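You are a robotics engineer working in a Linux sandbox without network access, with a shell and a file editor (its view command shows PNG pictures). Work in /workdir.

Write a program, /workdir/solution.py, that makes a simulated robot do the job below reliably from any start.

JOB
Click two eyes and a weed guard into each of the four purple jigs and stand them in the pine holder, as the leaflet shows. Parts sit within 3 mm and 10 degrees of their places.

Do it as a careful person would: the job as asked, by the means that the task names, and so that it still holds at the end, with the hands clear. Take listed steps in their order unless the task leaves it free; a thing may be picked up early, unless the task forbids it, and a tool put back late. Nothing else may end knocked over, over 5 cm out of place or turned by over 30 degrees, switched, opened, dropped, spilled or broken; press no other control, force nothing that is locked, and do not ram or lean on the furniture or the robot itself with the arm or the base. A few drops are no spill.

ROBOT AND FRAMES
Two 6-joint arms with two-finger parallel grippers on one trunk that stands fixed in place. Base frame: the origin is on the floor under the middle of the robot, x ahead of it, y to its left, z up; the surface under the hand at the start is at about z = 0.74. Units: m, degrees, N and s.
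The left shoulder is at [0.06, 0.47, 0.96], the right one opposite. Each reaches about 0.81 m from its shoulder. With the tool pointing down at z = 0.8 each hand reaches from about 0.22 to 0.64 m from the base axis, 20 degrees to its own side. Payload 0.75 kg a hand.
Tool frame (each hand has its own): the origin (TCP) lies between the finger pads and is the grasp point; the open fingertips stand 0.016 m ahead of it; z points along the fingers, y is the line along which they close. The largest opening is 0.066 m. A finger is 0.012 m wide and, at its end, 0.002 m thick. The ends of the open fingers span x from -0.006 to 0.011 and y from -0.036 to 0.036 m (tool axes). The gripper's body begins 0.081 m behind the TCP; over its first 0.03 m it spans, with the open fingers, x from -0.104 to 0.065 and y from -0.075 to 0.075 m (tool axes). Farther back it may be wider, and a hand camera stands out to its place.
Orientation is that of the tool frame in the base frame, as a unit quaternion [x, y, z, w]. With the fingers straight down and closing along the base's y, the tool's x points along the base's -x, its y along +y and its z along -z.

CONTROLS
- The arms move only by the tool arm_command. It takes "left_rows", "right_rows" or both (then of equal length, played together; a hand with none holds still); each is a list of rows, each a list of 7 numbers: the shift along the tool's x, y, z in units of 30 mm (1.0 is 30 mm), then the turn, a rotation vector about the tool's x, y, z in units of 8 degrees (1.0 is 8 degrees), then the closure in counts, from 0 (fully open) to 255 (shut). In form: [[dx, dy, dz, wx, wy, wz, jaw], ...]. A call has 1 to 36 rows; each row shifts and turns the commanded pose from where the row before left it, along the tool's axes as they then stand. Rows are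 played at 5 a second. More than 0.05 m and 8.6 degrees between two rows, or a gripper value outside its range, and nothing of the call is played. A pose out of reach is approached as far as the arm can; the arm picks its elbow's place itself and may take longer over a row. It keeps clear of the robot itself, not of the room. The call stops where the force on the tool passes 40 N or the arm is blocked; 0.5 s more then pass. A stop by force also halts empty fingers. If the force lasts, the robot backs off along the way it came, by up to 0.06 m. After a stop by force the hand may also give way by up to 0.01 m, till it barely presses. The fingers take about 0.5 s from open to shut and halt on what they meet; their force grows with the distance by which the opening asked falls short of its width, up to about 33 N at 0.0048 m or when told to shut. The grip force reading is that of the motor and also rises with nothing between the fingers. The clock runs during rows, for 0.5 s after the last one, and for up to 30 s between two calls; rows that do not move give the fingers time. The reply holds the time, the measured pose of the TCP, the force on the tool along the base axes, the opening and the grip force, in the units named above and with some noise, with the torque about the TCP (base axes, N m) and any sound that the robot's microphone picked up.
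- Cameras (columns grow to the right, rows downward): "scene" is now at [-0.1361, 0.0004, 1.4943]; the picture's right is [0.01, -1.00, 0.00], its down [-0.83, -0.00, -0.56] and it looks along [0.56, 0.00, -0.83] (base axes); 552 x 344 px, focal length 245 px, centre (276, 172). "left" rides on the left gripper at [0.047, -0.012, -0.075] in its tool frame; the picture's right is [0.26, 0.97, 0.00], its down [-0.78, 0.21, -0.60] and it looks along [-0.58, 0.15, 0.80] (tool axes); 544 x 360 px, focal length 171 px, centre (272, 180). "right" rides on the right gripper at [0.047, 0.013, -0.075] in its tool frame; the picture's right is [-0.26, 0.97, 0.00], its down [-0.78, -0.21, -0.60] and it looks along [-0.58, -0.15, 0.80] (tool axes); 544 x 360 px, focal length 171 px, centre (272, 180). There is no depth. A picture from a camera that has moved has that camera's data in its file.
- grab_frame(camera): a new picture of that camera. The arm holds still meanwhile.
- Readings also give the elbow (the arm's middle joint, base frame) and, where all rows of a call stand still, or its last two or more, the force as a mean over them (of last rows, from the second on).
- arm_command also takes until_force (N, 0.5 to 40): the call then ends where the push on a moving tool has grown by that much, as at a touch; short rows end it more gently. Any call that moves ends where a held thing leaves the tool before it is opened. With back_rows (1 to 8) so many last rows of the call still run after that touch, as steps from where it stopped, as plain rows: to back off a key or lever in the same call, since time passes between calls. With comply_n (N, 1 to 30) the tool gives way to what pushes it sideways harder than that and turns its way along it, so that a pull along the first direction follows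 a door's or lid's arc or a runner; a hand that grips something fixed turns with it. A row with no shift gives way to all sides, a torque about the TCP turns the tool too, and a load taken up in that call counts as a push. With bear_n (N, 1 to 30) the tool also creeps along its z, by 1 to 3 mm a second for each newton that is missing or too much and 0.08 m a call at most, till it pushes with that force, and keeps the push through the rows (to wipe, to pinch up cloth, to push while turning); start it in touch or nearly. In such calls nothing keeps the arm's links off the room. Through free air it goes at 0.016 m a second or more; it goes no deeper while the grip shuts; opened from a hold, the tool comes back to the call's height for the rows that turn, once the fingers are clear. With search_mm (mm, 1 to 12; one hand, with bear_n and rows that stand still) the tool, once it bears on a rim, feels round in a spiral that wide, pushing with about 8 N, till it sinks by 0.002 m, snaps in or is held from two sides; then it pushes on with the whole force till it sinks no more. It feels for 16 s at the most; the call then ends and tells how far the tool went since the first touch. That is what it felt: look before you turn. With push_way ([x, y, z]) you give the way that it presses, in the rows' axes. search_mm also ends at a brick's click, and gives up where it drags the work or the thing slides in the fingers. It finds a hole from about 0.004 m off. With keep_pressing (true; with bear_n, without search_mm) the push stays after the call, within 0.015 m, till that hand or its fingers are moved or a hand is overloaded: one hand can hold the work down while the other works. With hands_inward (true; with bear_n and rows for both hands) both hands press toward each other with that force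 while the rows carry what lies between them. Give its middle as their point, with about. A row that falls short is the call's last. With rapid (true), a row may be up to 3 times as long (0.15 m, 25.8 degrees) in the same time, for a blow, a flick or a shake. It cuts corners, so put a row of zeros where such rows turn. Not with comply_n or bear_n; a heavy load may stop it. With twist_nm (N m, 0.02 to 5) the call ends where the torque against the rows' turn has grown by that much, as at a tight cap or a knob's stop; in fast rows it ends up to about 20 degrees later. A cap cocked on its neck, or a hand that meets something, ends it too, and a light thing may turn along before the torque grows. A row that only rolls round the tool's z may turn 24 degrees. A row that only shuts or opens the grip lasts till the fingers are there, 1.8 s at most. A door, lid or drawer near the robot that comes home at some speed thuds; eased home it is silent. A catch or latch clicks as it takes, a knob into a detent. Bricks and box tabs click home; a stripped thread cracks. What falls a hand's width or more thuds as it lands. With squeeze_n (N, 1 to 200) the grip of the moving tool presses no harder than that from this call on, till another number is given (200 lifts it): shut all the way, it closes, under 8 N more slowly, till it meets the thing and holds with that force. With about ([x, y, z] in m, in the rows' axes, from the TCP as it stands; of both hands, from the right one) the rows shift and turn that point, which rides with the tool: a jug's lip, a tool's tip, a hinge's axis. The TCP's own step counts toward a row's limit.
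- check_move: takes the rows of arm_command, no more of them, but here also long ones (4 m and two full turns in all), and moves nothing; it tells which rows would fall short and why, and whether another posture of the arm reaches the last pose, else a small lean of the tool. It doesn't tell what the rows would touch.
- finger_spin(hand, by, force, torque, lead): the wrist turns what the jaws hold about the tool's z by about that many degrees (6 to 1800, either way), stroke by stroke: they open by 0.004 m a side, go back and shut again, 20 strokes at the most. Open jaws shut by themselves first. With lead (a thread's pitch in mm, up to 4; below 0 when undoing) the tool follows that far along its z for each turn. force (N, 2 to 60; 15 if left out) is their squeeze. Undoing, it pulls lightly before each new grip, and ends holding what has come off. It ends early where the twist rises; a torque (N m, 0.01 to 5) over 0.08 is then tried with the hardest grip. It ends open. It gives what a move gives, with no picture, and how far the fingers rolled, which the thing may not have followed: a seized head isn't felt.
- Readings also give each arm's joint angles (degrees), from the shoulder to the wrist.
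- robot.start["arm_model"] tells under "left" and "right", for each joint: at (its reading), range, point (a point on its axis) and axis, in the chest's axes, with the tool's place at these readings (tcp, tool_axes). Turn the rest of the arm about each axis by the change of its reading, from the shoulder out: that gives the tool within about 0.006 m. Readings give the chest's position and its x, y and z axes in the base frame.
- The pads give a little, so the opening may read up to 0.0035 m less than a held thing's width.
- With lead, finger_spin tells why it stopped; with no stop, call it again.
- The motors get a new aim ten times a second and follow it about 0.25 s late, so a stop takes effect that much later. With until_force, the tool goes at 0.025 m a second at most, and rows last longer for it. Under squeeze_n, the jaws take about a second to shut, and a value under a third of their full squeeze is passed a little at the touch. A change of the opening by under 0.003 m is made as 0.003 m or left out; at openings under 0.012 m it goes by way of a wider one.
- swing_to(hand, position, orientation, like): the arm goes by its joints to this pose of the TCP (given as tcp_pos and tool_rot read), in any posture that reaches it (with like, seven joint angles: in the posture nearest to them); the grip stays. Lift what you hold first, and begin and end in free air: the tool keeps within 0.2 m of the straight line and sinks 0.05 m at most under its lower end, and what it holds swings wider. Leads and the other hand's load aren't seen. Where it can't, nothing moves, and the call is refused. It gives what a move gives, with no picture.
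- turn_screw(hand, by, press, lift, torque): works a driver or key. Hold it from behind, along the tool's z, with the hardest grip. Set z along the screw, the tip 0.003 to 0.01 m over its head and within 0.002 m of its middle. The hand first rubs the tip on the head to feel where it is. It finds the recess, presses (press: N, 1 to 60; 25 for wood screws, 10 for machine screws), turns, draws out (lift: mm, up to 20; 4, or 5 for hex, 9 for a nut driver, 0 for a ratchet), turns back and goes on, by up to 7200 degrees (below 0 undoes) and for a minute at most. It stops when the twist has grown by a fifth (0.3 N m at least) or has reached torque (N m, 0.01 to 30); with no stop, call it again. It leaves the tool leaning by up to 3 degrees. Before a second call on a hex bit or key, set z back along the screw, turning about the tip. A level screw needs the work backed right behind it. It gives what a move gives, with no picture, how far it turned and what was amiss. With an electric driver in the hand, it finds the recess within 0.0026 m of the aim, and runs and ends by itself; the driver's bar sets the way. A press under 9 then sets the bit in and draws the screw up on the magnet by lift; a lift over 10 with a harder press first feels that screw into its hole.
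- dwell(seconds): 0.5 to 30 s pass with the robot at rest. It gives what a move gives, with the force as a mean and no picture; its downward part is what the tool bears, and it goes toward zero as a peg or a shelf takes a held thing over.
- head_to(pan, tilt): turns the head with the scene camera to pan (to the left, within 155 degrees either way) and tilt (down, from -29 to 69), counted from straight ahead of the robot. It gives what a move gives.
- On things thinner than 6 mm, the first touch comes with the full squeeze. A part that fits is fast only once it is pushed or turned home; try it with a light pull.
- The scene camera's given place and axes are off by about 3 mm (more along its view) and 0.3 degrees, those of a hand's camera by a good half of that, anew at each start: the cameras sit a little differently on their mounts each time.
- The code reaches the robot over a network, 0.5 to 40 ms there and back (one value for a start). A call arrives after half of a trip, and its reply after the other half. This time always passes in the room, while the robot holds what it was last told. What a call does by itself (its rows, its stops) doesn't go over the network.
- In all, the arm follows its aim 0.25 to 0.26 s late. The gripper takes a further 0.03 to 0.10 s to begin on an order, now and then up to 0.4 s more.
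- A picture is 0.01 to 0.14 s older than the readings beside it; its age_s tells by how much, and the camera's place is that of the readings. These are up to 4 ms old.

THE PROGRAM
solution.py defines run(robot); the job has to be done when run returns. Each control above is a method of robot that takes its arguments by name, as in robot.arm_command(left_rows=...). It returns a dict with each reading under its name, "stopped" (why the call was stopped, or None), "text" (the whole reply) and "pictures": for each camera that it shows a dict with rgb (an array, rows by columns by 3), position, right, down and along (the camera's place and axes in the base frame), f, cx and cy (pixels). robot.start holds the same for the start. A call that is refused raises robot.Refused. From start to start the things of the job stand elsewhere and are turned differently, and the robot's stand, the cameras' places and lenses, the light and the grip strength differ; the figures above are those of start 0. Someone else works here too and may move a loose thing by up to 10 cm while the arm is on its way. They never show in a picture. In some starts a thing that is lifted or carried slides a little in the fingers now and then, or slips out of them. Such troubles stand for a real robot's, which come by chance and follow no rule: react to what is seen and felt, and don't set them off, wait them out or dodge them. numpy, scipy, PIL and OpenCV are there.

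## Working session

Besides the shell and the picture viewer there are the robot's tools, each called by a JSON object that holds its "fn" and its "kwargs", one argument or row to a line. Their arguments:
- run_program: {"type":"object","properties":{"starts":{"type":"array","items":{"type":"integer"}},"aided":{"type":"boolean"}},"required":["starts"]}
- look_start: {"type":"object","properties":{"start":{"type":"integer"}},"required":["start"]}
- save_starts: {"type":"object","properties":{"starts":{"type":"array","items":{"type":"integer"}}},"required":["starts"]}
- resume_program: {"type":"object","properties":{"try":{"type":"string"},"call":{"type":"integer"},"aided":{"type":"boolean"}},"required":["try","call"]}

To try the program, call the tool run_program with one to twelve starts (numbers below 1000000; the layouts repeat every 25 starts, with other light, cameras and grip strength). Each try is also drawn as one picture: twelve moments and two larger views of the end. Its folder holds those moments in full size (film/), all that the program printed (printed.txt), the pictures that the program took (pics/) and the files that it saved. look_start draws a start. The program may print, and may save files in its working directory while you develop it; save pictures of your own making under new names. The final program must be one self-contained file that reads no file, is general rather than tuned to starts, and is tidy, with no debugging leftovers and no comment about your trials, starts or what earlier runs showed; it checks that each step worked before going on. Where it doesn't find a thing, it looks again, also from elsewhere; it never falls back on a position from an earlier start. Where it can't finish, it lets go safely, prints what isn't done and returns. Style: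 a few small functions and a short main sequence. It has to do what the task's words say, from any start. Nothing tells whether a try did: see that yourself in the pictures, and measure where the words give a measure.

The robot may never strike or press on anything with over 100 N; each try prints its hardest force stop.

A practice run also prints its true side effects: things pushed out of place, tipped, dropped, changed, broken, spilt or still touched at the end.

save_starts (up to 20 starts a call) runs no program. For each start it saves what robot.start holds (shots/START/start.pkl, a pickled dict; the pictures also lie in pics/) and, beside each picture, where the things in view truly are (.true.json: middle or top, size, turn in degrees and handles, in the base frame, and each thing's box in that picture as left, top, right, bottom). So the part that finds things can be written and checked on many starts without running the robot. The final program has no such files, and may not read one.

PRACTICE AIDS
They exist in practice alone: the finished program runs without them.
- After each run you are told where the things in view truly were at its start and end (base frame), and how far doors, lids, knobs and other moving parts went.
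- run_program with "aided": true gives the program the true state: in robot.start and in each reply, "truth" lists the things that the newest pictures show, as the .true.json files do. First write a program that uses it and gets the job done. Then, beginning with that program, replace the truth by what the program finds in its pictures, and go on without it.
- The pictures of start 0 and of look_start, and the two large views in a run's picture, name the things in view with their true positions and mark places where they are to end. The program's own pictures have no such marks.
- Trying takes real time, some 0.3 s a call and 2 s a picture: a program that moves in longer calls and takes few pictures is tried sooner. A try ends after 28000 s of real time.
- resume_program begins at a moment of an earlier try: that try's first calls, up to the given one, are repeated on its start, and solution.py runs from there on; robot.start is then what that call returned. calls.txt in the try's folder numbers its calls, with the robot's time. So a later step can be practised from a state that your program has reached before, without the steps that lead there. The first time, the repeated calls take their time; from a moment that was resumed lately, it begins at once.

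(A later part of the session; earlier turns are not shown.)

```bash
cd /workdir && cat src/a_geo.py src/b_arm.py src/f_rig.py
```

```text
"""Clicks two eyes and a weed guard into each of four jigs and stands them in the holder.

The left hand holds a jig in the air while the right hand presses the parts in. The arms are
soft and read their pose only roughly, so every approach is steered by the hand's own camera.
Poses are 4x4 matrices in metres; shapes and grips are written in millimetres.
"""
from collections import namedtuple
from contextlib import suppress
from functools import cache, partial
from itertools import islice, permutations, product

import cv2
import numpy as np
from numpy.linalg import inv, norm, solve
from scipy.spatial.distance import cdist
from scipy.spatial.transform import Rotation

MM = 1e-3
X, Y, Z = np.eye(3)
rad = np.radians


class Trouble(Exception):
    """A step did not work."""


class OutOfReach(Trouble):
    """No posture of the arm does what is asked."""


class Stuck(Trouble):
    """The job cannot go on."""


class Missed(Trouble):
    """The fingers did not close on what they should have."""


# ---------------------------------------------------------------- geometry

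def unit(v):
    return v / (norm(v, axis=-1, keepdims=True) + 1e-12)


def turn(axis, angle):
    """Rotation matrices about an axis, for one angle or an array of them."""
    K, angle = np.cross(np.eye(3), axis), np.asarray(angle)[..., None, None]
    return np.eye(3) + np.sin(angle) * K + (1 - np.cos(angle)) * K @ K


def pose(place=(0, 0, 0), axes=np.eye(3)):
    place = np.asarray(place, float)
    T = np.zeros(np.broadcast_shapes(place.shape[:-1], axes.shape[:-2]) + (4, 4))
    T[..., :3, :3], T[..., :3, 3], T[..., 3, 3] = axes, place, 1
    return T


def shift(x=0, y=0, z=0):
    return pose(np.array([x, y, z]) * MM)


def spin(axis, degrees):
    return pose(axes=turn(axis, rad(degrees)))


def facing(z, x):
    """The orientation with this z axis whose x axis is as near as possible to x."""
    z = unit(z)
    y = unit(np.cross(z, x))
    return pose(axes=np.stack([np.cross(y, z), y, z], -1))


def apply(T, points):
    return points @ np.swapaxes(T[..., :3, :3], -1, -2) + T[..., None, :3, 3]


def gap(A, B):
    """Shift and rotation vector that lead from pose A to pose B."""
    twist = Rotation.from_matrix(B[..., :3, :3] @ A[:3, :3].T).as_rotvec()
    return np.concatenate([B[..., :3, 3] - A[:3, 3], twist], -1)


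def step(A, d):
    return pose(A[:3, 3] + d[..., :3], Rotation.from_rotvec(d[..., 3:]).as_matrix() @ A[:3, :3])


def line(A, B, metres, degrees):
    """Evenly spaced poses from A (left out) to B, no farther apart than given."""
    d = gap(A, B)
    count = int(max(norm(d[:3]) / metres, norm(d[3:]) / rad(degrees))) + 1
    return step(A, np.outer(np.arange(1, count + 1) / count, d))


def off(A, B):
    """How far two poses are apart, in millimetres and degrees."""
    d = gap(A, B)
    return norm(d[:3]) / MM, np.degrees(norm(d[3:]))


def balls(T, table):
    """Rows of x, y, z and radius in millimetres, placed at T, in metres."""
    centres = apply(T, table[:, :3] * MM)
    radii = np.broadcast_to(table[:, 3:] * MM, centres.shape[:-1] + (1,))
    return np.concatenate([centres, radii], -1)


def distance(a, b):
    """The least gap between two sets of balls."""
    a, b = a.reshape(-1, 4), b.reshape(-1, 4)
    return (cdist(a[:, :3], b[:, :3]) - a[:, 3:] - b[:, 3]).min(initial=1.0)


# ---------------------------------------------------------------- arms

UPPER_ARM, FOREARM, HAND = np.array([0.05955, 0, 0.3]), 0.3, 0.1997
FLANGE = np.array([[0, 0, 1], [0, 1, 0], [-1, 0, 0]])
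HARD_LIMITS = rad([[-120, -100, 12, -174, 5, -174], [120, 69, 175, 174, 120, 174]])
EASY_LIMITS = rad([[-100, -60, 24, -162, 10, -162], [100, 68, 145, 162, 104, 162]])
REST, TUCKED = rad([[0, 20, 85, 0, 70, 0], [0, -5, 100, 0, 75, 0]])
GRIPPER = np.array([[x, y, -99, 19] for x in (-12, 10) for y in (-60, -30, 0, 30, 60)]
                   + [[-82, 0, -105, 31], [-48, 0, -115, 25], [50, 0, -90, 21],
                      [0, 0, -135, 38], [0, 0, -170, 33], [0, 0, -205, 40]])
FINGER_BALLS = np.array([[3, 2, 9, 6], [2, 6, -8, 12], [0, 14, -30, 19], [0, 18, -60, 24]])
READING_NOISE = np.diag(np.repeat([2e-4, rad(0.2)], 3) ** 2)
FRICTION_NOISE = np.diag(np.tile(rad([0.03, 0.2, 0.1, 0.05, 0.05, 0.05]), 2) ** 2)
STOP_NOISE = np.diag(rad([0.08, 0.1, 0.1, 0.15, 0.15, 0.15]) ** 2)


def hand_balls(opening):
    finger = FINGER_BALLS + [0, opening / 2, 0, 0]
    return np.vstack([GRIPPER, finger, finger * [1, -1, 1, 1]])


def strain(q):
    """A cost that grows toward the joints' limits and the end of the reach, and is infinite beyond."""
    room = np.minimum(q - EASY_LIMITS[0], EASY_LIMITS[1] - q)
    cost = np.exp(-np.abs(room) / rad(18)).sum(-1) + 12 * np.maximum(q[..., 1] - rad(58), 0)
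    return np.where((room > 0).all(-1), cost, np.inf)


class Arm:
    """One arm: its kinematics, and moves that make up for sag and joint friction.

    A Kalman filter follows the joints and, for each joint and direction, the further lead
    that the command needs over them.
    """

    def __init__(self, rig, name):
        self.rig, self.name = rig, name
        self.shoulder = np.array([0.06, 0.47 if name == "left" else -0.47, 0.96])
        self.jaw, self.load, self.engaged = 0.0, None, False
        self.mount = calibrate(rig.robot.start["pictures"][name], self.measured, self.opening)
        self.take_hold()
        self.in_the_open = self.q

    def take_hold(self):
        """Command the present pose outright, so that later rows start from a known aim."""
        q = self.joints(self.measured)
        self.aim = q + self.sag(q)[0]
        T = self.links(self.aim)[2]
        self.rig.call("swing_to", hand=self.name, position=T[:3, 3].tolist(),
                      orientation=Rotation.from_matrix(T[:3, :3]).as_quat().tolist(),
                      like=self.rig.readings[self.name + "_joint angles"])
        self.q, self.lead = self.joints(self.measured), np.zeros((2, 6))
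        self.spread = np.eye(18) * 1e-3 ** 2
        self.spread[6:, 6:] = FRICTION_NOISE

    @property
    def measured(self):
        read = self.rig.readings
        return pose(read[self.name + "_tcp_pos"],
                    Rotation.from_quat(read[self.name + "_tool_rot"]).as_matrix())

    @property
    def opening(self):
        return self.rig.readings[self.name + "_width"] / MM

    @property
    def force(self):
        return self.rig.readings[self.name + "_ft_force"]

    @property
    def has_lost_load(self):
        return self.load is not None and self.opening < self.load.grip.width / 2

    @property
    def has_slid(self):
        """Whether the load is no longer safely where it was gripped."""
        mm, degrees = off(pose(GRIP_POINT), self.load.pose @ self.load.grip.pose @ pose(GRIP_POINT))
        return mm > 4.5 or degrees > 15 or abs(self.opening - self.load.width) > 0.6

    @property
    def needs_new_grip(self):
        return self.has_slid or self.load.attempts >= 2

    @property
    def tool(self):
        return self.links(self.q)[2]

    def links(self, q):
        """Elbow, wrist and tool pose at joint angles q."""
        q = np.moveaxis(q, -1, 0)
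        elbow = self.shoulder + turn(Z, q[0]) @ turn(Y, q[1]) @ UPPER_ARM
        forearm = turn(Z, q[0]) @ turn(Y, q[1] + q[2] - np.pi / 2)
        wrist = elbow + FOREARM * forearm[..., 0]
        axes = forearm @ turn(X, q[3]) @ turn(Y, q[4]) @ turn(X, q[5]) @ FLANGE
        return elbow, wrist, pose(wrist + HAND * axes[..., 2], axes)

    def joints(self, T):
        """Joint angles for tool poses; the elbow comes out straight where they are too far."""
        w = T[..., :3, 3] - HAND * T[..., :3, 2] - self.shoulder
        upper, bend = norm(UPPER_ARM), np.arctan2(UPPER_ARM[0], UPPER_ARM[2])
        span = np.clip(norm(w, axis=-1), 0.05, upper + FOREARM - 1e-9)
        rise = np.arccos((upper ** 2 + span ** 2 - FOREARM ** 2) / (2 * upper * span))
        fold = np.arccos((span ** 2 - upper ** 2 - FOREARM ** 2) / (2 * upper * FOREARM))
        yaw = np.arctan2(w[..., 1], w[..., 0])
        lean = np.arctan2(norm(w[..., :2], axis=-1), w[..., 2]) - rise
        M = turn(Y, np.pi / 2 - lean - fold) @ turn(Z, -yaw) @ T[..., :3, :3] @ FLANGE.T
        return np.stack([yaw, lean - bend, fold + bend, np.arctan2(M[..., 1, 0], -M[..., 2, 0]),
                         np.arccos(np.clip(M[..., 0, 0], -1, 1)),
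                         np.arctan2(M[..., 0, 1], M[..., 0, 2])], -1)

    def jacobian(self, q):
        return gap(self.links(q)[2], self.links(q + 1e-6 * np.eye(6))[2]).T / 1e-6

    def body(self, q, load):
        """Balls that enclose the arm, and what it carries, at joint angles q."""
        elbow, wrist, tool = self.links(q)
        forearm = np.linspace(elbow, wrist, 7, axis=-2)
        pieces = [np.insert(forearm, 3, 0.035, -1), balls(tool, hand_balls(self.opening))]
        return np.concatenate(pieces + ([balls(tool @ load.pose, load.balls)] if load else []), -2)

    def sag(self, q):
        """How far the command must lie above the joints, and how far ahead to move them."""
        axes, J = self.links(q)[2][:3, :3], self.jacobian(q)
        at_wrist = J[2] - HAND * np.cross(J[3:].T, axes[:, 2])[:, 2]
        sag = (J[2] * [0, 0.65, 0.75, 2.14, 1, 0] + at_wrist * [0, 2, 0.31, 0, 0, 0]
               - np.cross(J[3:].T, axes[:, 0])[:, 2] * [0, 0, 0, 0.06, 0.16, 0.09])
        sag[1] -= 0.27 * np.sin(q[1] + 0.19)
        return rad(sag), rad([0.16, 0.45 + 1.5 * abs(at_wrist[1]), 0.39, 0.13, 0.23, 0.14])

    def observe(self, looseness=0.0):
        self.spread[:6, :6] += looseness ** 2 * np.eye(6)
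        H = np.hstack([self.jacobian(self.q), np.zeros((6, 12))])
        gain = self.spread @ H.T @ inv(H @ self.spread @ H.T + READING_NOISE)
        change = gain @ gap(self.tool, self.measured)
        self.q, self.lead = self.q + change[:6], self.lead + change[6:].reshape(2, 6)
        self.spread -= gain @ H @ self.spread

    def play(self, aims):
        rows, last = [], self.links(self.aim)[2]
        for aim in self.links(np.array(aims))[2]:
            for T in line(last, aim, 0.045, 8):
                d = gap(pose(), inv(last) @ T)
                rows.append([*(d[:3] / 0.03).tolist(), *(d[3:] / rad(8)).tolist(), self.jaw])
                last = T
        for first in range(0, len(rows), 36):
            reply = self.rig.call("arm_command", **{self.name + "_rows": rows[first:first + 36]})
            if reply["stopped"]:
                for arm in self.rig.arms:
                    arm.take_hold()
                raise Trouble(f"the {self.name} arm was stopped: {reply['stopped']}")
        self.aim = aims[-1]
        if any(arm.has_lost_load for arm in self.rig.arms):
            raise Trouble("a thing has slipped out of the fingers")

    def follow(self, path, pressing=False):
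        """Go through joint angles. While pressing, q stays the intended posture."""
        aims, way = [], np.zeros(6)
        for before, q in zip([self.q, *path], path):
            way = np.where(np.abs(q - before) > rad(0.015), np.sign(q - before), way)
            sag, friction = self.sag(q)
            slack = q + sag + self.lead.mean(0)
            aims.append(slack + way * (friction + (self.lead[0] - self.lead[1]) / 2))
        self.play(aims + [aims[-1]] * 2 + ([] if pressing else [slack]))
        self.spread[6:, 6:] += FRICTION_NOISE * min(1, 0.02 + np.abs(q - self.q).max())
        self.q, F = q, np.eye(18)
        for j in np.flatnonzero(way):
            F[j, j], F[j, j + (6 if way[j] > 0 else 12)] = 0, -1
        self.spread = F @ self.spread @ F.T
        self.spread[:6, :6] += STOP_NOISE
        if not pressing:
            self.observe()

    def move(self, T, pace=20, pressing=False):
        """Go straight to a tool pose, at pace millimetres a row."""
        path = self.joints(line(self.tool, T, pace * MM, 6))
        jumps = np.abs(np.diff(np.vstack([self.q, path]), axis=0)).max() > 1
        if jumps or (path < HARD_LIMITS[0]).any() or (path > HARD_LIMITS[1]).any():
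            raise OutOfReach(f"the {self.name} arm cannot reach that far")
        self.follow(path, pressing)

    def relax(self):
        """Stop pressing, without pulling: aim at the pose to which the arm has given way."""
        self.q = self.joints(self.measured)
        self.play([self.q + self.sag(self.q)[0] + self.lead.mean(0)] * 3)
        self.observe(0.02)

    def touch_down(self, T, doubt):
        """Sink in steps from above a tool pose to as far below it, or until the hand is borne."""
        for height in range(doubt - 4, -doubt - 1, -4):
            self.move(shift(z=height) @ T, pace=2, pressing=True)
            if self.force[2] > 12:
                break
        self.relax()

    def settle(self, T, within, tries=3):
        for _ in range(tries):
            self.move(T)
            if off(self.tool, T)[0] < within:
                break

    def grip(self, opening):
        self.jaw = float(np.clip(255 * (1 - opening / 66), 0, 255))
        self.play([self.aim] * 4)

    def look(self):
        picture = self.rig.call("grab_frame", camera=self.name)["pictures"][self.name]
        return View(picture, self.mount, fingers(self.opening))


# ---------------------------------------------------------------- the workplace

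Dropped = namedtuple("Dropped", "fitted place others")
Loose = namedtuple("Loose", "name place spread")
CLEARANCE = 0.025
HEAD_TURNS = (0, 48), (20, 54), (-20, 54), (0, 56)
BASES = np.array([[0.06, y, 0.9, 0.11] for y in (-0.47, 0.47)])


def through(stops):
    """A path in short steps through joint angles."""
    return np.vstack([np.linspace(a, b, int(norm((b - a) * [2, 2, 2, 1, 1, 1]) / rad(7)) + 2)[1:]
                      for a, b in zip(stops, stops[1:])])


class Rig:
    """The robot, and what is known of the things on the table."""

    def __init__(self, robot):
        self.robot, self.readings, self.heard = robot, dict(robot.start), ""
        self.holder = self.board = None
        self.stock = {name: set(range(len(spots))) for name, spots in SPOTS.items()}
        self.standing, self.unchecked, self.missed = {}, set(), set()
        self.lying, self.strays, self.searched = [], [], []
        self.plan = self.dropped = self.top = self.tidy_top = None
        self.bare, self.back, self.attempts, self.upset = np.zeros(GRID.shape[:2]), 1.0, 0, False
        self.dice = np.random.default_rng(0)
        self.arms = self.left, self.right = Arm(self, "left"), Arm(self, "right")

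    def call(self, control, **arguments):
        reply = getattr(self.robot, control)(**arguments)
        self.readings.update(reply)
        self.heard += "".join(row for row in reply["text"].splitlines() if row.startswith("heard"))
        return reply

    @property
    def has_clicked(self):
        return self.heard.rfind("snap") > self.heard.rfind("pop")

    @property
    def jig_hand(self):
        return next((arm for arm in self.arms if arm.load and arm.load.name == "jig"), None)

    @property
    def middle(self):
        """The place to work over: well inside the table's front edge, and within reach of both hands."""
        return np.array([min(self.holder[0, 3], self.holder[0, 3] / 2 + 0.23), 0, 0.86])

    def other(self, arm):
        return self.right if arm is self.left else self.left

    def overview(self):
        """Find the holder and the parts board with the head's camera, turning it if need be."""
        for arm in self.arms:
            self.park(arm)
        for pan, tilt in HEAD_TURNS:
            picture = self.call("grab_frame", camera="scene")["pictures"]["scene"]
            view = View(picture, camera_pose(picture))
            holder, board = match_plan(view, HOLDER_PLAN, 0.758), match_plan(view, BOARD_PLAN, 0.75)
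            if min(holder.score, board.score) > 0.45:
                return view, holder.pose, board.pose
            self.call("head_to", pan=pan, tilt=tilt)
        raise Trouble("the holder or the parts board is not in sight")

    def survey(self):
        view, self.holder, self.board = self.overview()
        self.holder[2, 3], self.board[2, 3] = HOLDER_HEIGHT, BOARD_HEIGHT
        self.back = max(apply(self.holder, HOLDER[0].cloud)[:, 0].max(), self.board[0, 3] + 0.13)
        self.bare, self.top = bare_table(view), top_view(view, 0.75)
        if not self.strays:
            self.tidy_top = self.top
        taken = np.reshape([(self.holder @ BERTHS[k])[:3, 3] for k in self.standing], (-1, 3))
        self.lying = [place for place in purple_spots(view, 0.768)
                      if (norm(taken - place, axis=1) > 0.028).all()]

    def lose(self, name, fitted, place, spread=0.12):
        """Note that a jig or a part now lies loose near a place."""
        if name == "jig":
            self.dropped = Dropped(fitted, place, self.lying)
        else:
            self.strays.append(Loose(name, place, spread))

    def likeliest_place(self, stray):
        """Where to look next for a loose part: near where it was lost, and where the table has changed."""
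        odds = 1 + (novelty(self.tidy_top, self.top, stray.name) / 3) ** 4
        odds /= 1 + (norm(GRID - stray.place[:2], axis=-1) / stray.spread) ** 2
        odds *= (np.abs(GRID - [self.holder[0, 3], 0]) < [0.22, 0.55]).all(-1)
        for place in self.searched:
            odds[norm(GRID - place[:2], axis=-1) < 0.05] *= 0.03
        return np.r_[GRID.reshape(-1, 2)[odds.argmax()], TABLE + 0.01]

    def bare_around(self, points):
        """How far around each point the table is bare."""
        cells = np.rint((points[..., :2] - GRID[0, 0]) / (CELL * MM)).astype(int)
        return self.bare[tuple(np.moveaxis(np.clip(cells, 0, np.subtract(self.bare.shape, 1)), -1, 0))]

    def floor(self, body):
        """The height that each of these balls has to stay above."""
        x, r = body[..., 0], body[..., 3]
        return np.where(x - r < 0.2, 0.84, np.where(self.bare_around(body) > 0.7 * r, TABLE + 0.008, 0.765))

    def room(self, body, *others):
        """How far balls stay from the table, the things on it, the leaflet behind and others."""
        x, _, z, r = body.reshape(-1, 4).T
        obstacles = [BASES, *others]
        if self.holder is not None:
            obstacles += [balls(self.board @ SPOTS["guard"][k], GUARD_BALLS) for k in self.stock["guard"]]
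            obstacles += [balls(self.holder @ BERTHS[k], DONE_BALLS) for k in self.standing]
        heights = np.minimum(z - self.floor(body).ravel(), 0.59 * (z - TABLE) + 0.81 * (self.back - x))
        return min((heights - r).min(), distance(body, np.vstack(obstacles)))

    def route(self, arm, goal):
        """A free path through joint space, or None. A load had better stay low over the table."""
        other = self.other(arm)
        obstacle = other.body(other.q, other.load)
        ends = np.array([arm.q, goal])
        need = min(CLEARANCE, self.room(arm.body(ends, arm.load), obstacle) - 0.004)
        drawn_in = [ends + share * (TUCKED - ends) * [1, 1, 1, 0, 0, 0] for share in (0, 0.2, 0.4, 0.7, 1)]
        random = [ends + self.dice.normal(size=(2, 6)) * rad(size) for size in range(8, 68) for _ in range(3)]
        paths = [through([arm.q, *np.clip(vias, *EASY_LIMITS), goal]) for vias in drawn_in + random]
        paths[0] = through(ends)

        def risk(path):
            x, _, z = arm.links(path)[2][:, :3, 3].T
            return np.sum(1 + 60 * np.maximum(self.middle[0] - 0.06 - x, 0) + 10 * np.maximum(z - 0.95, 0))

        return next((path for path in (sorted(paths, key=risk) if arm.load else paths)
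                     if self.room(arm.body(path, arm.load), obstacle) > need), None)

    def travel(self, arm, goal, together=False):
        """Go to joint angles. The other arm makes way, unless the two are to work together."""
        other = self.other(arm)
        crowded = distance(arm.body(goal, arm.load), other.body(other.q, other.load)) < 0.03
        path = self.route(arm, goal) if together or not crowded else None
        if path is None and not together:
            self.park(other)
            path = self.route(arm, goal)
        if path is None:
            raise Trouble(f"there is no free way for the {arm.name} arm")
        arm.engaged, arm.in_the_open = False, goal
        note("way", len(path), (arm.links(path)[2][:, 0, 3].min() - self.holder[0, 3]), arm.links(path)[2][:, 2, 3].max()) if arm.load else 0
        arm.follow(path)

    def park(self, arm):
        if np.abs(arm.q - REST).max() > rad(3):
            self.travel(arm, REST, together=True)
```

```bash
cd /workdir && cat src/c_shapes.py src/d_vis.py src/e_survey.py; cat tail.py mk.py
```

```text
# ---------------------------------------------------------------- shapes

# A part is the convex hull of a cloud. Its role: a "solid" is followed by its outline and hides
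# what lies behind it, a "mark" is only followed, a "screen" only hides, a "wire" is a thin line.
Part = namedtuple("Part", "cloud tint role")


def lathe(profile, count=28):
    a = np.linspace(0, 2 * np.pi, count, endpoint=False)
    return np.vstack([np.c_[r * np.cos(a), r * np.sin(a), np.full(count, z)]
                      for r, z in profile]) * MM


def slab(x0, x1, y0, y1, heights):
    corners = np.array([[x0, y0], [x1, y0], [x1, y1], [x0, y1]])
    rim = np.linspace(corners, np.roll(corners, -1, 0), 24).reshape(-1, 2)
    return np.vstack([np.insert(rim, 2, z, 1) for z in heights]) * MM


def paving(x0, x1, y0, y1, z):
    """Small balls that lie just under a level face."""
    xs, ys = (np.linspace(a + 2.5, b - 2.5, int((b - a) / 4)) for a, b in ((x0, x1), (y0, y1)))
    return np.array([[x, y, z - 2.5, 2.5] for x in xs for y in ys])


def placed(T, parts, role=None):
    return [Part(apply(T, p.cloud), p.tint, role or p.role) for p in parts
            if role is None or p.role in ("solid", "screen")]


FINGER = np.array([[13.7, 12.8, -10], [8.7, 0.3, 16.2], [-1.3, -0.1, 15.3], [-10.3, 2.4, -10]])
PAD_X, FINGERTIP = 3.7, 15.8
GRIP_POINT = np.array([PAD_X, 0, 10]) * MM


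def fingers(opening):
    near, tip_near, tip_far, far = FINGER
    heel = tip_far + 2.6 * (far - tip_far)
    blade = [tip_near, tip_far, tip_near + 2.6 * (near - tip_near), heel, heel + [0, 50, 0]]
    root = [[17, 6, -30], [17, 40, -30], [20, 40, -60], [-15, 40, -90], [-20, 4, -90], heel]
    return [Part((np.array(cloud) + [0, opening / 2, 0]) * [1, side, 1] * MM, "dark", "screen")
            for cloud in (blade, root) for side in (-1, 1)]


# Eyes and guards have their origin at the root of the stem, which points down their z axis.
STEM = 6
EYE = [Part(lathe([(6.25, 0), (6.4, 3.1), (3.03, 4.86)]), "gold", "solid"),
       Part(lathe([(3.03, 4.86), (1.8, 5.3)]), "hole", "mark")]
GUARD = [Part(lathe([(3.04, 0), (3.04, 2.2)], 16), "dark", "solid"),
         Part(lathe([(2.35, 2.2), (3.15, 48)], 12), "dark", "solid")]
STEM_CLOUD = lathe([(1.85, 0), (1.85, 1 - STEM), (1.15, -STEM)], 12)
LOOSE = {"eye": EYE + [Part(STEM_CLOUD, "steel", "solid")], "guard": GUARD + [Part(STEM_CLOUD, "dark", "solid")]}
END_FOR_END = {"eye": shift(z=3) @ spin(Y, 180), "guard": shift(z=42) @ spin(Y, 180)}

# A jig has its origin between the eyes, x toward the hook and z up when it stands.
SEATS = {"left eye": shift(y=9.4) @ facing(Y, -X),
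         "right eye": shift(y=-9.4) @ facing(-Y, -X),
         "guard": shift(13.6, 0, 10.1) @ spin(Y, 50)}
EYES = ("left eye", "right eye")
JIG_BALLS = np.array([[-6, 0, 0, 15], [8, 0, 0, 15], [28, 0, -3, 6], [42, 0, -3, 4],
                      [56, 0, -3, 4], [70, 0, -3, 4], [81, 0, 2, 4], [86, 0, 11, 4],
                      [81, 0, 20, 4], [70, 0, 25, 4], [59, 0, 25, 4]])
EYE_BALLS = np.array([[0, 0, 0, 7]])
GUARD_BALLS = np.array([[0, 0, z, 5] for z in (8, 20, 32, 44)])
DONE_BALLS = np.vstack([JIG_BALLS, balls(SEATS["guard"], GUARD_BALLS) / MM])


def bare_jig():
    t = np.linspace(0, 2 * np.pi, 48, endpoint=False)[:, None]
    y = np.linspace(-9.4, 9.4, 11) + 0 * t
    c, s = np.sqrt(1 - (y / 12.71) ** 2) * [np.cos(t), np.sin(t)]
    head = np.stack([0.69 + 18.07 * c, y, np.maximum(12.28 * s * (1 + 0.09 * c) - 0.84, -10.98)], -1)
    axis = shift(z=-2.91) @ spin(Y, 90)
    bend = np.linspace(0, np.pi, 20)
    hook = np.c_[np.r_[np.linspace(38, 69, 13), 71.9 + 13.95 * np.sin(bend), 69, 66.5, 64],
                 np.zeros(36),
                 np.r_[np.full(13, -2.91), 11.04 - 13.95 * np.cos(bend), 25, 25, 25]]
    return [Part(head.reshape(-1, 3) * MM, "purple", "solid"),
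            Part(apply(axis, lathe([(3.32, 14), (3.32, 27.45)], 16)), "purple", "solid"),
            Part(apply(axis, lathe([(3.59, 27.45), (1.73, 35.71)], 16)), "purple", "solid"),
            Part(hook * MM, "dark", "wire"),
            Part(apply(shift(-12.39, 0, 10.97) @ spin(X, 90), lathe([(2.82, 0)], 14)), "dark", "wire")]


def jig_shape(fitted):
    parts = bare_jig()
    for name, seat in SEATS.items():
        socket = [Part(lathe([(2.5, -1.3) if name == "guard" else (2.07, 0)], 20), "hole", "mark")]
        parts += placed(seat, socket if name not in fitted else GUARD if name == "guard" else EYE)
    return parts


def shape_of(name, fitted):
    if name == "jig":
        return jig_shape(fitted)
    return EYE + [Part(STEM_CLOUD, "steel", "screen")] if name == "eye" else LOOSE[name]


# The parts board has its origin amid the eyes, at the height of the rails' tops.
BOARD_HEIGHT = 0.764
SPOTS = {"eye": [shift(x, y) for y in (60, 20, -20, -60) for x in (-27.5, 27.5)],
         "guard": [shift(97.5, y) for y in (66, 22, -22, -66)]}
BOARD_FACES = np.vstack([paving(-72.5, 147.5, -99.7, 99.7, -12.4),
                         *(paving(x - 4, x + 4, -76, 76, 0) for x in (-27.5, 27.5, 97.5))])


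def board_shape(stock):
    parts = [Part(slab(-72.5, 147.5, -99.7, 99.7, (-24, -12.4)), "wood", "mark")]
    for name, shape in (("eye", EYE), ("guard", GUARD)):
        for k, spot in enumerate(SPOTS[name]):
            parts += placed(spot, shape if k in stock[name] else [Part(lathe([(2.1, 0)], 12), "hole", "mark")])
    return parts


# The holder has its origin in the middle of its top. BERTHS are the poses of jigs standing in it.
HOLDER_HEIGHT = 0.764
POCKETS = (-105, -35, 35, 105)
BERTHS = [shift(x, -27.9, 7) @ spin(Z, 90) for x in POCKETS]
HOLDER_FACES = np.vstack([paving(-145, 145, -57.5, 57.5, z) for z in (0, -12)])
PIN_BALLS = np.array([[x + side, 26, 4, 4] for x in POCKETS for side in (-4.6, 4.6)])


def holder_shape():
    parts = [Part(slab(-145, 145, -57.5, 57.5, (-24, 0)), "wood", "mark")]
    for x in POCKETS:
        rim = np.vstack([slab(x - 11, x + 11, -42.7, -11.7, [0]),
                         slab(x - 9, x + 9, -44.7, -9.7, [0])])
        parts.append(Part(rim, "hole", "mark"))
        pin = [Part(lathe([(1.93, 0), (1.93, 5.7), (1, 7.7)], 12), "hole", "solid")]
        parts += placed(shift(x - 4.6, 26), pin) + placed(shift(x + 4.6, 26), pin)
    return parts


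HOLDER = holder_shape()


# ---------------------------------------------------------------- vision

Edges = namedtuple("Edges", "points pixels normals tints")
Sighting = namedtuple("Sighting", "pose score")
WIDE = 14, 10, 7, 5, 3, 2, 2


def clearest(sightings):
    return max(sightings, key=lambda seen: seen.score)


def unless_better(seen, others):
    """This sighting, unless one of the others is clearly better."""
    other = clearest(others)
    return other if other.score > seen.score + 0.1 else seen


def sample(image, uv):
    uv = np.asarray(uv, np.float32)
    return cv2.remap(image, uv[..., 0], uv[..., 1], cv2.INTER_CUBIC, borderMode=cv2.BORDER_REPLICATE)


def camera_pose(picture):
    return pose(picture["position"]) @ facing(np.array(picture["along"]), np.array(picture["right"]))


def outward(sides):
    return unit(sides[:, ::-1] * [1, -1])


class View:
    """A picture, with the camera's pose in the frame in which things are to be found."""

    def __init__(self, picture, mount, screens=()):
        self.mount, self.focal = mount, picture["f"]
        self.centre = np.array([picture["cx"], picture["cy"]]) - 0.5
        self.rgb = cv2.GaussianBlur(picture["rgb"].astype(np.float32), (0, 0), 0.6)
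        self.size = np.array(self.rgb.shape[1::-1])
        r, g, b = np.moveaxis(self.rgb, 2, 0)
        self.tints = {"dark": -(r + g + b) / 3, "hole": -r, "gold": g - 1.5 * b, "steel": b,
                      "purple": b + 0.3 * r - 1.4 * g, "wood": r - 1.1 * b}
        self.screens = [self.silhouette(part) for part in screens]

    def rays(self, points):
        return (points - self.mount[:3, 3]) @ self.mount[:3, :3]

    def project(self, rays):
        return rays[..., :2] / np.maximum(rays[..., 2:], 0.004) * self.focal + self.centre

    def pixels(self, points):
        return self.project(self.rays(points))

    def inside(self, uv, margin=3):
        return ((uv > margin) & (uv < self.size - 1 - margin)).all(-1)

    def crosses(self, sight, table, margin):
        """Which of some balls a line of sight passes within a margin of millimetres."""
        return norm(np.cross(table[:, :3] - self.mount[:3, 3], sight), axis=1) < table[:, 3] + margin * MM

    def silhouette(self, part):
        """A part's outline as corners and their pixels, a plane through it, and its tint."""
        rays = self.rays(part.cloud)
        uv = self.project(rays)
        order = cv2.convexHull(uv.astype(np.float32), returnPoints=False)[:, 0]
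        nearness = 1 / np.maximum(rays[:, 2], 0.004)
        plane = np.linalg.lstsq(np.insert(uv, 2, 1, 1), nearness, rcond=None)[0]
        return part.cloud[order], uv[order], plane, part.tint

    def unhidden(self):
        """A mask of the pixels that are well clear of the screens."""
        mask = np.ones(self.rgb.shape[:2], np.float32)
        for screen in self.screens:
            cv2.fillConvexPoly(mask, screen[1].astype(np.int32), 0)
        return cv2.erode(np.pad(mask[1:-1, 1:-1], 1), np.ones((7, 7)))

    def outline(self, part):
        """Points about 2.5 pixels apart along a part's outline, and the outward normals."""
        if part.role == "wire":
            ends = part.cloud
            return (ends[1:] + ends[:-1]) / 2, outward(np.diff(self.pixels(ends), axis=0))
        cloud = part.cloud[self.inside(self.pixels(part.cloud), -400) & (self.rays(part.cloud)[:, 2] > 0.01)]
        if len(cloud) < 3:
            return np.zeros((0, 3)), np.zeros((0, 2))
        corners, uv = self.silhouette(part._replace(cloud=cloud))[:2]
        sides = np.roll(uv, -1, 0) - uv
        ends = np.r_[0, np.cumsum(norm(sides, axis=1))]
        count = int(np.clip(ends[-1] / 2.5, 8, 140))
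        index = np.interp((np.arange(count) + 0.5) / count * ends[-1], ends, np.arange(len(ends)))
        k = np.minimum(index.astype(int), len(uv) - 1)
        points = corners[k] + (index - k)[:, None] * (np.roll(corners, -1, 0) - corners)[k]
        return points, outward(sides[k])

    def edges(self, parts, T, hiding=True):
        """The points of the parts' outlines that this view should show with the thing at T."""
        parts = placed(T, parts)
        found = [(k, *self.outline(part)) for k, part in enumerate(parts) if part.role != "screen"]
        owner = np.concatenate([np.full(len(points), k) for k, points, _ in found])
        points, normals = (np.vstack([f[i] for f in found]) for i in (1, 2))
        tints = np.array([part.tint for part in parts])[owner]
        uv, nearness = self.pixels(points), 1 / np.maximum(self.rays(points)[:, 2], 0.004)
        shown = self.inside(uv)
        screens = [(k, self.silhouette(part)) for k, part in enumerate(parts)
                   if part.role in ("solid", "screen")]
        for k, (_, polygon, plane, tint) in screens + [(-1, s) for s in self.screens if hiding]:
            out = outward(np.roll(polygon, -1, 0) - polygon)
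            beside = (np.array([uv, uv + 2 * normals]) @ out.T - (polygon * out).sum(1)).max(-1)
            behind = (beside[0] < 2.2) & (nearness < uv @ plane[:2] + plane[2])
            shown &= (owner == k) | ~np.where(tints == tint, beside.min(0) < 0.3, behind)
        wires = np.array([part.role == "wire" for part in parts])[owner]
        return Edges(points[shown], uv[shown], normals[shown], np.where(wires, "wire", tints)[shown])

    def measure(self, edges, reach):
        """How far along its normal each edge shows in the picture, and how strongly."""
        t = np.arange(-reach - 2, reach + 2.01, 0.25)
        response = np.zeros((len(edges.points), len(t) - 16))
        for tint in set(edges.tints):
            mine = edges.tints == tint
            across = edges.pixels[mine, None] + edges.normals[mine, None] * t[:, None]
            p = sample(self.tints["dark" if tint == "wire" else tint], across)
            response[mine] = (p[:, 8:-8] - np.maximum(p[:, :-16], p[:, 16:]) if tint == "wire"
                              else p[:, 4:-12] - p[:, 12:-4])
        peak = response.argmax(1)
        k = np.clip(peak, 1, response.shape[1] - 2)
        a, b, c = (response[np.arange(len(k)), k + i] for i in (-1, 0, 1))
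        return t[k + 8] + 0.25 * np.clip((a - c) / (2 * (a - 2 * b + c) - 1e-9), -1, 1), b * (k == peak)

    def slopes(self, edges):
        """How far each edge moves along its normal when its point moves along x, y and z."""
        moved = self.pixels(edges.points + 1e-5 * np.eye(3)[:, None]) - edges.pixels
        return (moved * edges.normals).sum(-1).T / 1e-5

    def score(self, parts, T):
        """The share of the outline that shows where it should."""
        edges = self.edges(parts, T)
        offset, strength = self.measure(edges, 2)
        return np.sum((np.abs(offset) < 0.9) & (strength > 8)) / (len(offset) + 5)

    def track(self, parts, T, mm, degrees, reaches=(5, 4, 3, 2, 2), prior=None):
        """Fit a pose to the edges near T; it is known beforehand to about mm and degrees."""
        prior = T if prior is None else prior
        trust = np.diag(np.r_[np.ones(3) * mm * MM, np.ones(3) * rad(degrees)] ** -2.0)
        for reach in reaches:
            edges = self.edges(parts, T)
            offset, strength = self.measure(edges, reach)
            G = self.slopes(edges)
            J, d = np.hstack([G, np.cross(edges.points - T[:3, 3], G)]), np.zeros(6)
            for width in np.array([0.75, 0.5, 0.25]) * reach:
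                w = 6 * np.clip(strength / 6 - 1, 0, 1) / (1 + ((offset - J @ d) / width) ** 2) ** 2
                d = solve(J.T @ (J * w[:, None]) + trust, J.T @ (w * offset) + trust @ gap(T, prior))
            T = step(T, d)
        return Sighting(T, self.score(parts, T))

    def regain(self, parts, T, pivot):
        """Look more widely for a thing that may have turned about a point."""
        turns = [pose(pivot) @ spin(axis, degrees) @ pose(-pivot)
                 for axis in (X, Y, Z) for degrees in (-22, -10, 10, 22)]
        return clearest(self.track(parts, guess, 3, 6, (10, 8, 6, 4, 3, 2, 2)) for guess in [T, *(turns @ T)])

    def search(self, parts, guesses):
        """Find a thing from rough guesses; the search widens if it does not show clearly."""
        seen = self.sweep(parts, guesses, 14)
        if seen.score < 0.8:
            seen = unless_better(seen, [self.sweep(parts, guesses, 24)])
            seen = unless_better(seen, [self.track(parts, seen.pose @ spin(axis, degrees), 20, 6, WIDE)
                                        for axis in (X, Y, Z) for degrees in (-7, 7)])
        return seen

    def sweep(self, parts, guesses, degrees):
        """The best fit from guesses that may be off by so many degrees as the camera sees it."""
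        grid = rad(np.arange(-degrees, degrees + 0.1, 0.7))
        tilts = Rotation.from_rotvec([[a, b, 0] for a in grid for b in grid]).as_matrix()
        falls = {name: -np.stack(np.gradient(cv2.GaussianBlur(image, (0, 0), 1.6))[::-1], -1)
                 * self.unhidden()[..., None] for name, image in self.tints.items()}
        found = []
        for guess in guesses:
            edges, votes = self.edges(parts, guess, hiding=False), np.zeros(len(tilts))
            for tint in set(edges.tints) - {"wire"}:
                mine = edges.tints == tint
                uv = self.project(self.rays(edges.points[mine]) @ tilts.transpose(0, 2, 1))
                fall = (sample(falls[tint], uv) * edges.normals[mine]).sum(-1)
                votes += np.clip(fall / 12, 0, 1).sum(1)
            best = votes.argmax()
            T = self.mount @ pose(axes=tilts[best]) @ inv(self.mount) @ guess
            found.append((votes[best] / (len(edges.points) + 5), T, guess))
        found.sort(key=lambda f: -f[0])
        return clearest(self.track(parts, T, 20, 6, (8, 6, 5, 4, 3, 2, 2), guess) for _, T, guess in found[:6])


def specks(view, name):
    """Sight lines to the gold or black specks that are not on a jig, and how plain each one is."""
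    r, g, b = np.moveaxis(view.rgb + 15, 2, 0)
    free = view.unhidden() * (cv2.dilate((b + 0.3 * r) / g, np.ones((15, 15))) < 1.75)
    shade = np.log(g / b if name == "eye" else 1 / g)
    contrast = cv2.morphologyEx(shade, cv2.MORPH_TOPHAT, np.ones((23, 23)))
    mass = np.clip(contrast - 0.15, 0, 1) * np.clip(shade - np.percentile(shade[:150], 30) - 0.2, 0, 0.6) * free
    blur, least = (4, 0.015) if name == "eye" else (10, 0.03)
    mass = cv2.GaussianBlur(mass, (0, 0), blur)
    v, u = np.nonzero((mass == cv2.dilate(mass, np.ones((15, 15)))) & (mass > least))
    return zip(unit(np.insert(np.c_[u, v] - view.centre, 2, view.focal, 1) @ view.mount[:3, :3].T), mass[v, u])


def calibrate(picture, tool, opening):
    """The hand camera's pose on the tool, refined by where it sees the fingers' edges."""
    view = View(picture, inv(tool) @ camera_pose(picture))
    stretches = np.linspace(-0.1, 0.92, 14), np.linspace(0.25, 0.75, 5), np.linspace(0.1, 1.6, 14)
    points, ways = [], []
    for side in (-1, 1):
        corners = (FINGER + [0, opening / 2, 0]) * [1, side, 1] * MM
        for a, b, t in zip(corners, corners[1:], stretches):
            points += list(a + t[:, None] * (b - a))
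            ways += [side * 1e-4 * unit(a - b)] * len(t)
    points = np.array(points)
    for reach in (9, 7, 5, 3, 2, 2):
        uv = view.pixels(points)
        edges = Edges(points, uv, outward(view.pixels(points + ways) - uv), np.full(len(uv), "dark"))
        offset, strength = view.measure(edges, reach)
        offset, J = offset + 0.2, -view.slopes(edges)
        w = 16 * (strength > 10) / (1 + (5 * offset / reach) ** 2)
        view.mount[:3, 3] += solve(J.T @ (J * w[:, None]) + np.eye(3) / 0.002 ** 2, J.T @ (w * offset))
    return view.mount


# ---------------------------------------------------------------- the table from above

TABLE, CELL = 0.74, 4
GRID = np.stack(np.meshgrid(np.arange(200, 850, CELL), np.arange(-650, 700, CELL), indexing="ij"), -1) * MM
# Plans are boxes (x0, x1, y0, y1) with a weight for finding pine there; later ones cover earlier.
HOLDER_PLAN = ([(-162, 162, -74, 74, -1), (-145, 145, -57, 57, 1)]
               + [(x - 11, x + 11, -44, -10, -3) for x in POCKETS])
BOARD_PLAN = [(-88, 163, -116, 116, -1), (-72, 147, -100, 100, 1), (-68, -52, -55, 55, -3)]


def top_view(view, height):
    """The colours over GRID at this height, as multiples of the table's grey."""
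    top = sample(view.rgb, view.pixels(np.insert(GRID, 2, height, -1))) + 1
    middle = top[(np.abs(GRID - [0.5, 0]) < [0.15, 0.45]).all(-1)]
    chroma = np.ptp(middle, axis=1) / middle.sum(1)
    return np.moveaxis(top / np.median(middle[chroma < np.percentile(chroma, 40)], 0), 2, 0)


def match_plan(view, plan, height):
    """Where on the table a pine thing with this plan lies."""
    r, g, b = top_view(view, height)
    pine = np.prod(np.clip([12 * (g - b) / (r + g + b), 10 * (g / r - 0.7), 4 * (r - 0.85)], 0, 1), 0)
    cells = np.stack(np.mgrid[-52:53, -52:53], -1) * CELL
    best = Sighting(None, -np.inf)
    for yaw in range(0, 360, 2):
        x, y = np.moveaxis(cells @ turn(Z, rad(yaw))[:2, :2], 2, 0)
        weights = np.zeros(x.shape, np.float32)
        for x0, x1, y0, y1, weight in plan:
            weights[(x > x0) & (x < x1) & (y > y0) & (y < y1)] = weight
        fit = cv2.filter2D(pine, -1, weights, borderType=cv2.BORDER_CONSTANT) / (weights > 0).sum()
        if fit.max() > best.score:
            place = GRID.reshape(-1, 2)[fit.argmax()]
            best = Sighting(pose([*place, height]) @ spin(Z, yaw), fit.max())
    return best


def purple_spots(view, height):
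    """The places of the jigs' heads."""
    r, g, b = top_view(view, height)
    purple = cv2.GaussianBlur(b + 0.3 * r - 1.3 * g, (0, 0), 1.5)
    peaks = (purple == cv2.dilate(purple, np.ones((9, 9)))) & (purple > max(0.15, 0.45 * purple.max()))
    return [np.r_[place, height] for place in GRID[peaks]]


def novelty(before, now, name):
    """How far each cell of GRID has turned gold or black between two top views, against the noise."""
    old, new = (np.log((g + 0.3) / (b + 0.3) if name == "eye" else 2 / (g + 0.3)) for _, g, b in (before, now))
    change = cv2.GaussianBlur(np.minimum(new - old, new + 0.03), (0, 0), 1 if name == "eye" else 2)
    return np.maximum(change, 0) / (np.percentile(np.abs(change), 80) + 1e-4)


def bare_table(view):
    """For each cell of GRID, how far around it the table is bare. Small grey patches are not table."""
    top = top_view(view, TABLE)
    grey = cv2.GaussianBlur(top.mean(0), (0, 0), 0.8)
    even = (np.ptp(top, axis=0) < 0.14 * grey) & (np.hypot(*np.gradient(grey)) < 0.06) & (np.abs(grey - 1) < 0.4)
    bare = cv2.distanceTransform(np.pad(even[1:-1, 1:-1], 1).astype(np.uint8), cv2.DIST_L2, 5) * CELL * MM
    _, patch, sizes, _ = cv2.connectedComponentsWithStats((bare > 0.012).astype(np.uint8))
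    return bare * ((patch > 0) & (sizes[patch, cv2.CC_STAT_AREA] * CELL ** 2 > 170 ** 2))



# ======== development logging ========
import pickle as _pk, traceback as _tb
np.set_printoptions(linewidth=220,suppress=True,precision=1)
_LOG=[]; _CL={}; _ST=dict(n=0,depth=0,last=None,tag='',rig=None)
def note(*a): _LOG.append(dict(kind='note',n=_ST['n'],tag=_ST['tag'],text=' '.join('%.2f'%x if isinstance(x,float) else str(x) for x in a)))
def _pack(parts):
    out=[]
    for p in parts:
        k=hash(p.cloud.round(5).tobytes()); _CL.setdefault(k,p.cloud.astype(np.float32)); out.append((k,p.tint,p.role))
    return out
def _call(self,control,**kw):
    r=_call0(self,control,**kw); _ST['n']+=1; _ST['rig']=self
    e=dict(kind='call',n=_ST['n'],control=control,tag=_ST['tag'],r={k:v for k,v in r.items() if k not in('pictures','text')},extra=[x for x in r['text'].splitlines() if not x.startswith(('left','right','chest','time','head ','stops so far'))])
    if control=='grab_frame': _ST['last']=(_ST['n'],kw['camera']); e['pic']={k:v for k,v in r['pictures'][kw['camera']].items() if k!='rgb'}
    _LOG.append(e); return r
_call0=Rig.call; Rig.call=_call
def _wrapv(name):
    f=getattr(View,name)
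    def g(self,parts,T,*a,**k):
        _ST['depth']+=1
        try: s=f(self,parts,T,*a,**k)
        finally: _ST['depth']-=1
        if not _ST['depth']:
            rig=_ST['rig']; h=_ST['last'][1]
            _LOG.append(dict(kind=name,n=_ST['last'][0],hand=h,tag=_ST['tag'],mount=self.mount,screens=[(None,x[1].astype(np.float32),x[2],x[3]) for x in self.screens],parts=_pack(parts),T0=T,T=s.pose,score=s.score,args=a,kw=k,tool=getattr(rig,h).tool if h!='scene' else None,fn=_tb.extract_stack(limit=2)[0].name))
        return s
    setattr(View,name,g)
_wrapv('track'); _wrapv('search')
def _wrapf(name):
    f=globals()[name]
    def g(*a,**k):
        if name=='put_away' and not a[1].load: return
        old=_ST['tag']; _ST['tag']=name+':'+','.join(x if isinstance(x,str) else x.name for x in a if isinstance(x,(str,Arm))); n0=_ST['n']; note('begin')
        try: return f(*a,**k)
        except Exception as e: note('EXC',repr(e)); raise
        finally: _ST['tag']=old
    globals()[name]=g
for _n in ('fetch_jig','fetch_part','take_over','fit','stand','check_berth','fetch_stray','lay_down','put_away'):
    if _n in globals(): _wrapf(_n)
_run0=run
def run(robot):
    try: _run0(robot)
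    except Exception: print(_tb.format_exc()[-700:])
    finally: _pk.dump((_LOG,_CL),open('log.pkl','wb')); print('calls',_ST['n'])
import glob,sys
s=''.join(open(f).read() for f in sorted(glob.glob('/workdir/src/[a-y]_*.py')))
main=open(sys.argv[1] if len(sys.argv)>1 and sys.argv[1]!='final' else '/workdir/src/z_main.py').read()
if 'final' in sys.argv:
    import re
    s=re.sub(r'^ *note\(.*\n','',s+main,flags=re.M)
else: s+=main+open('/workdir/tail.py').read()
compile(s,'solution.py','exec'); open('/workdir/solution.py','w').write(s); print(len(s.splitlines()),'lines')
```

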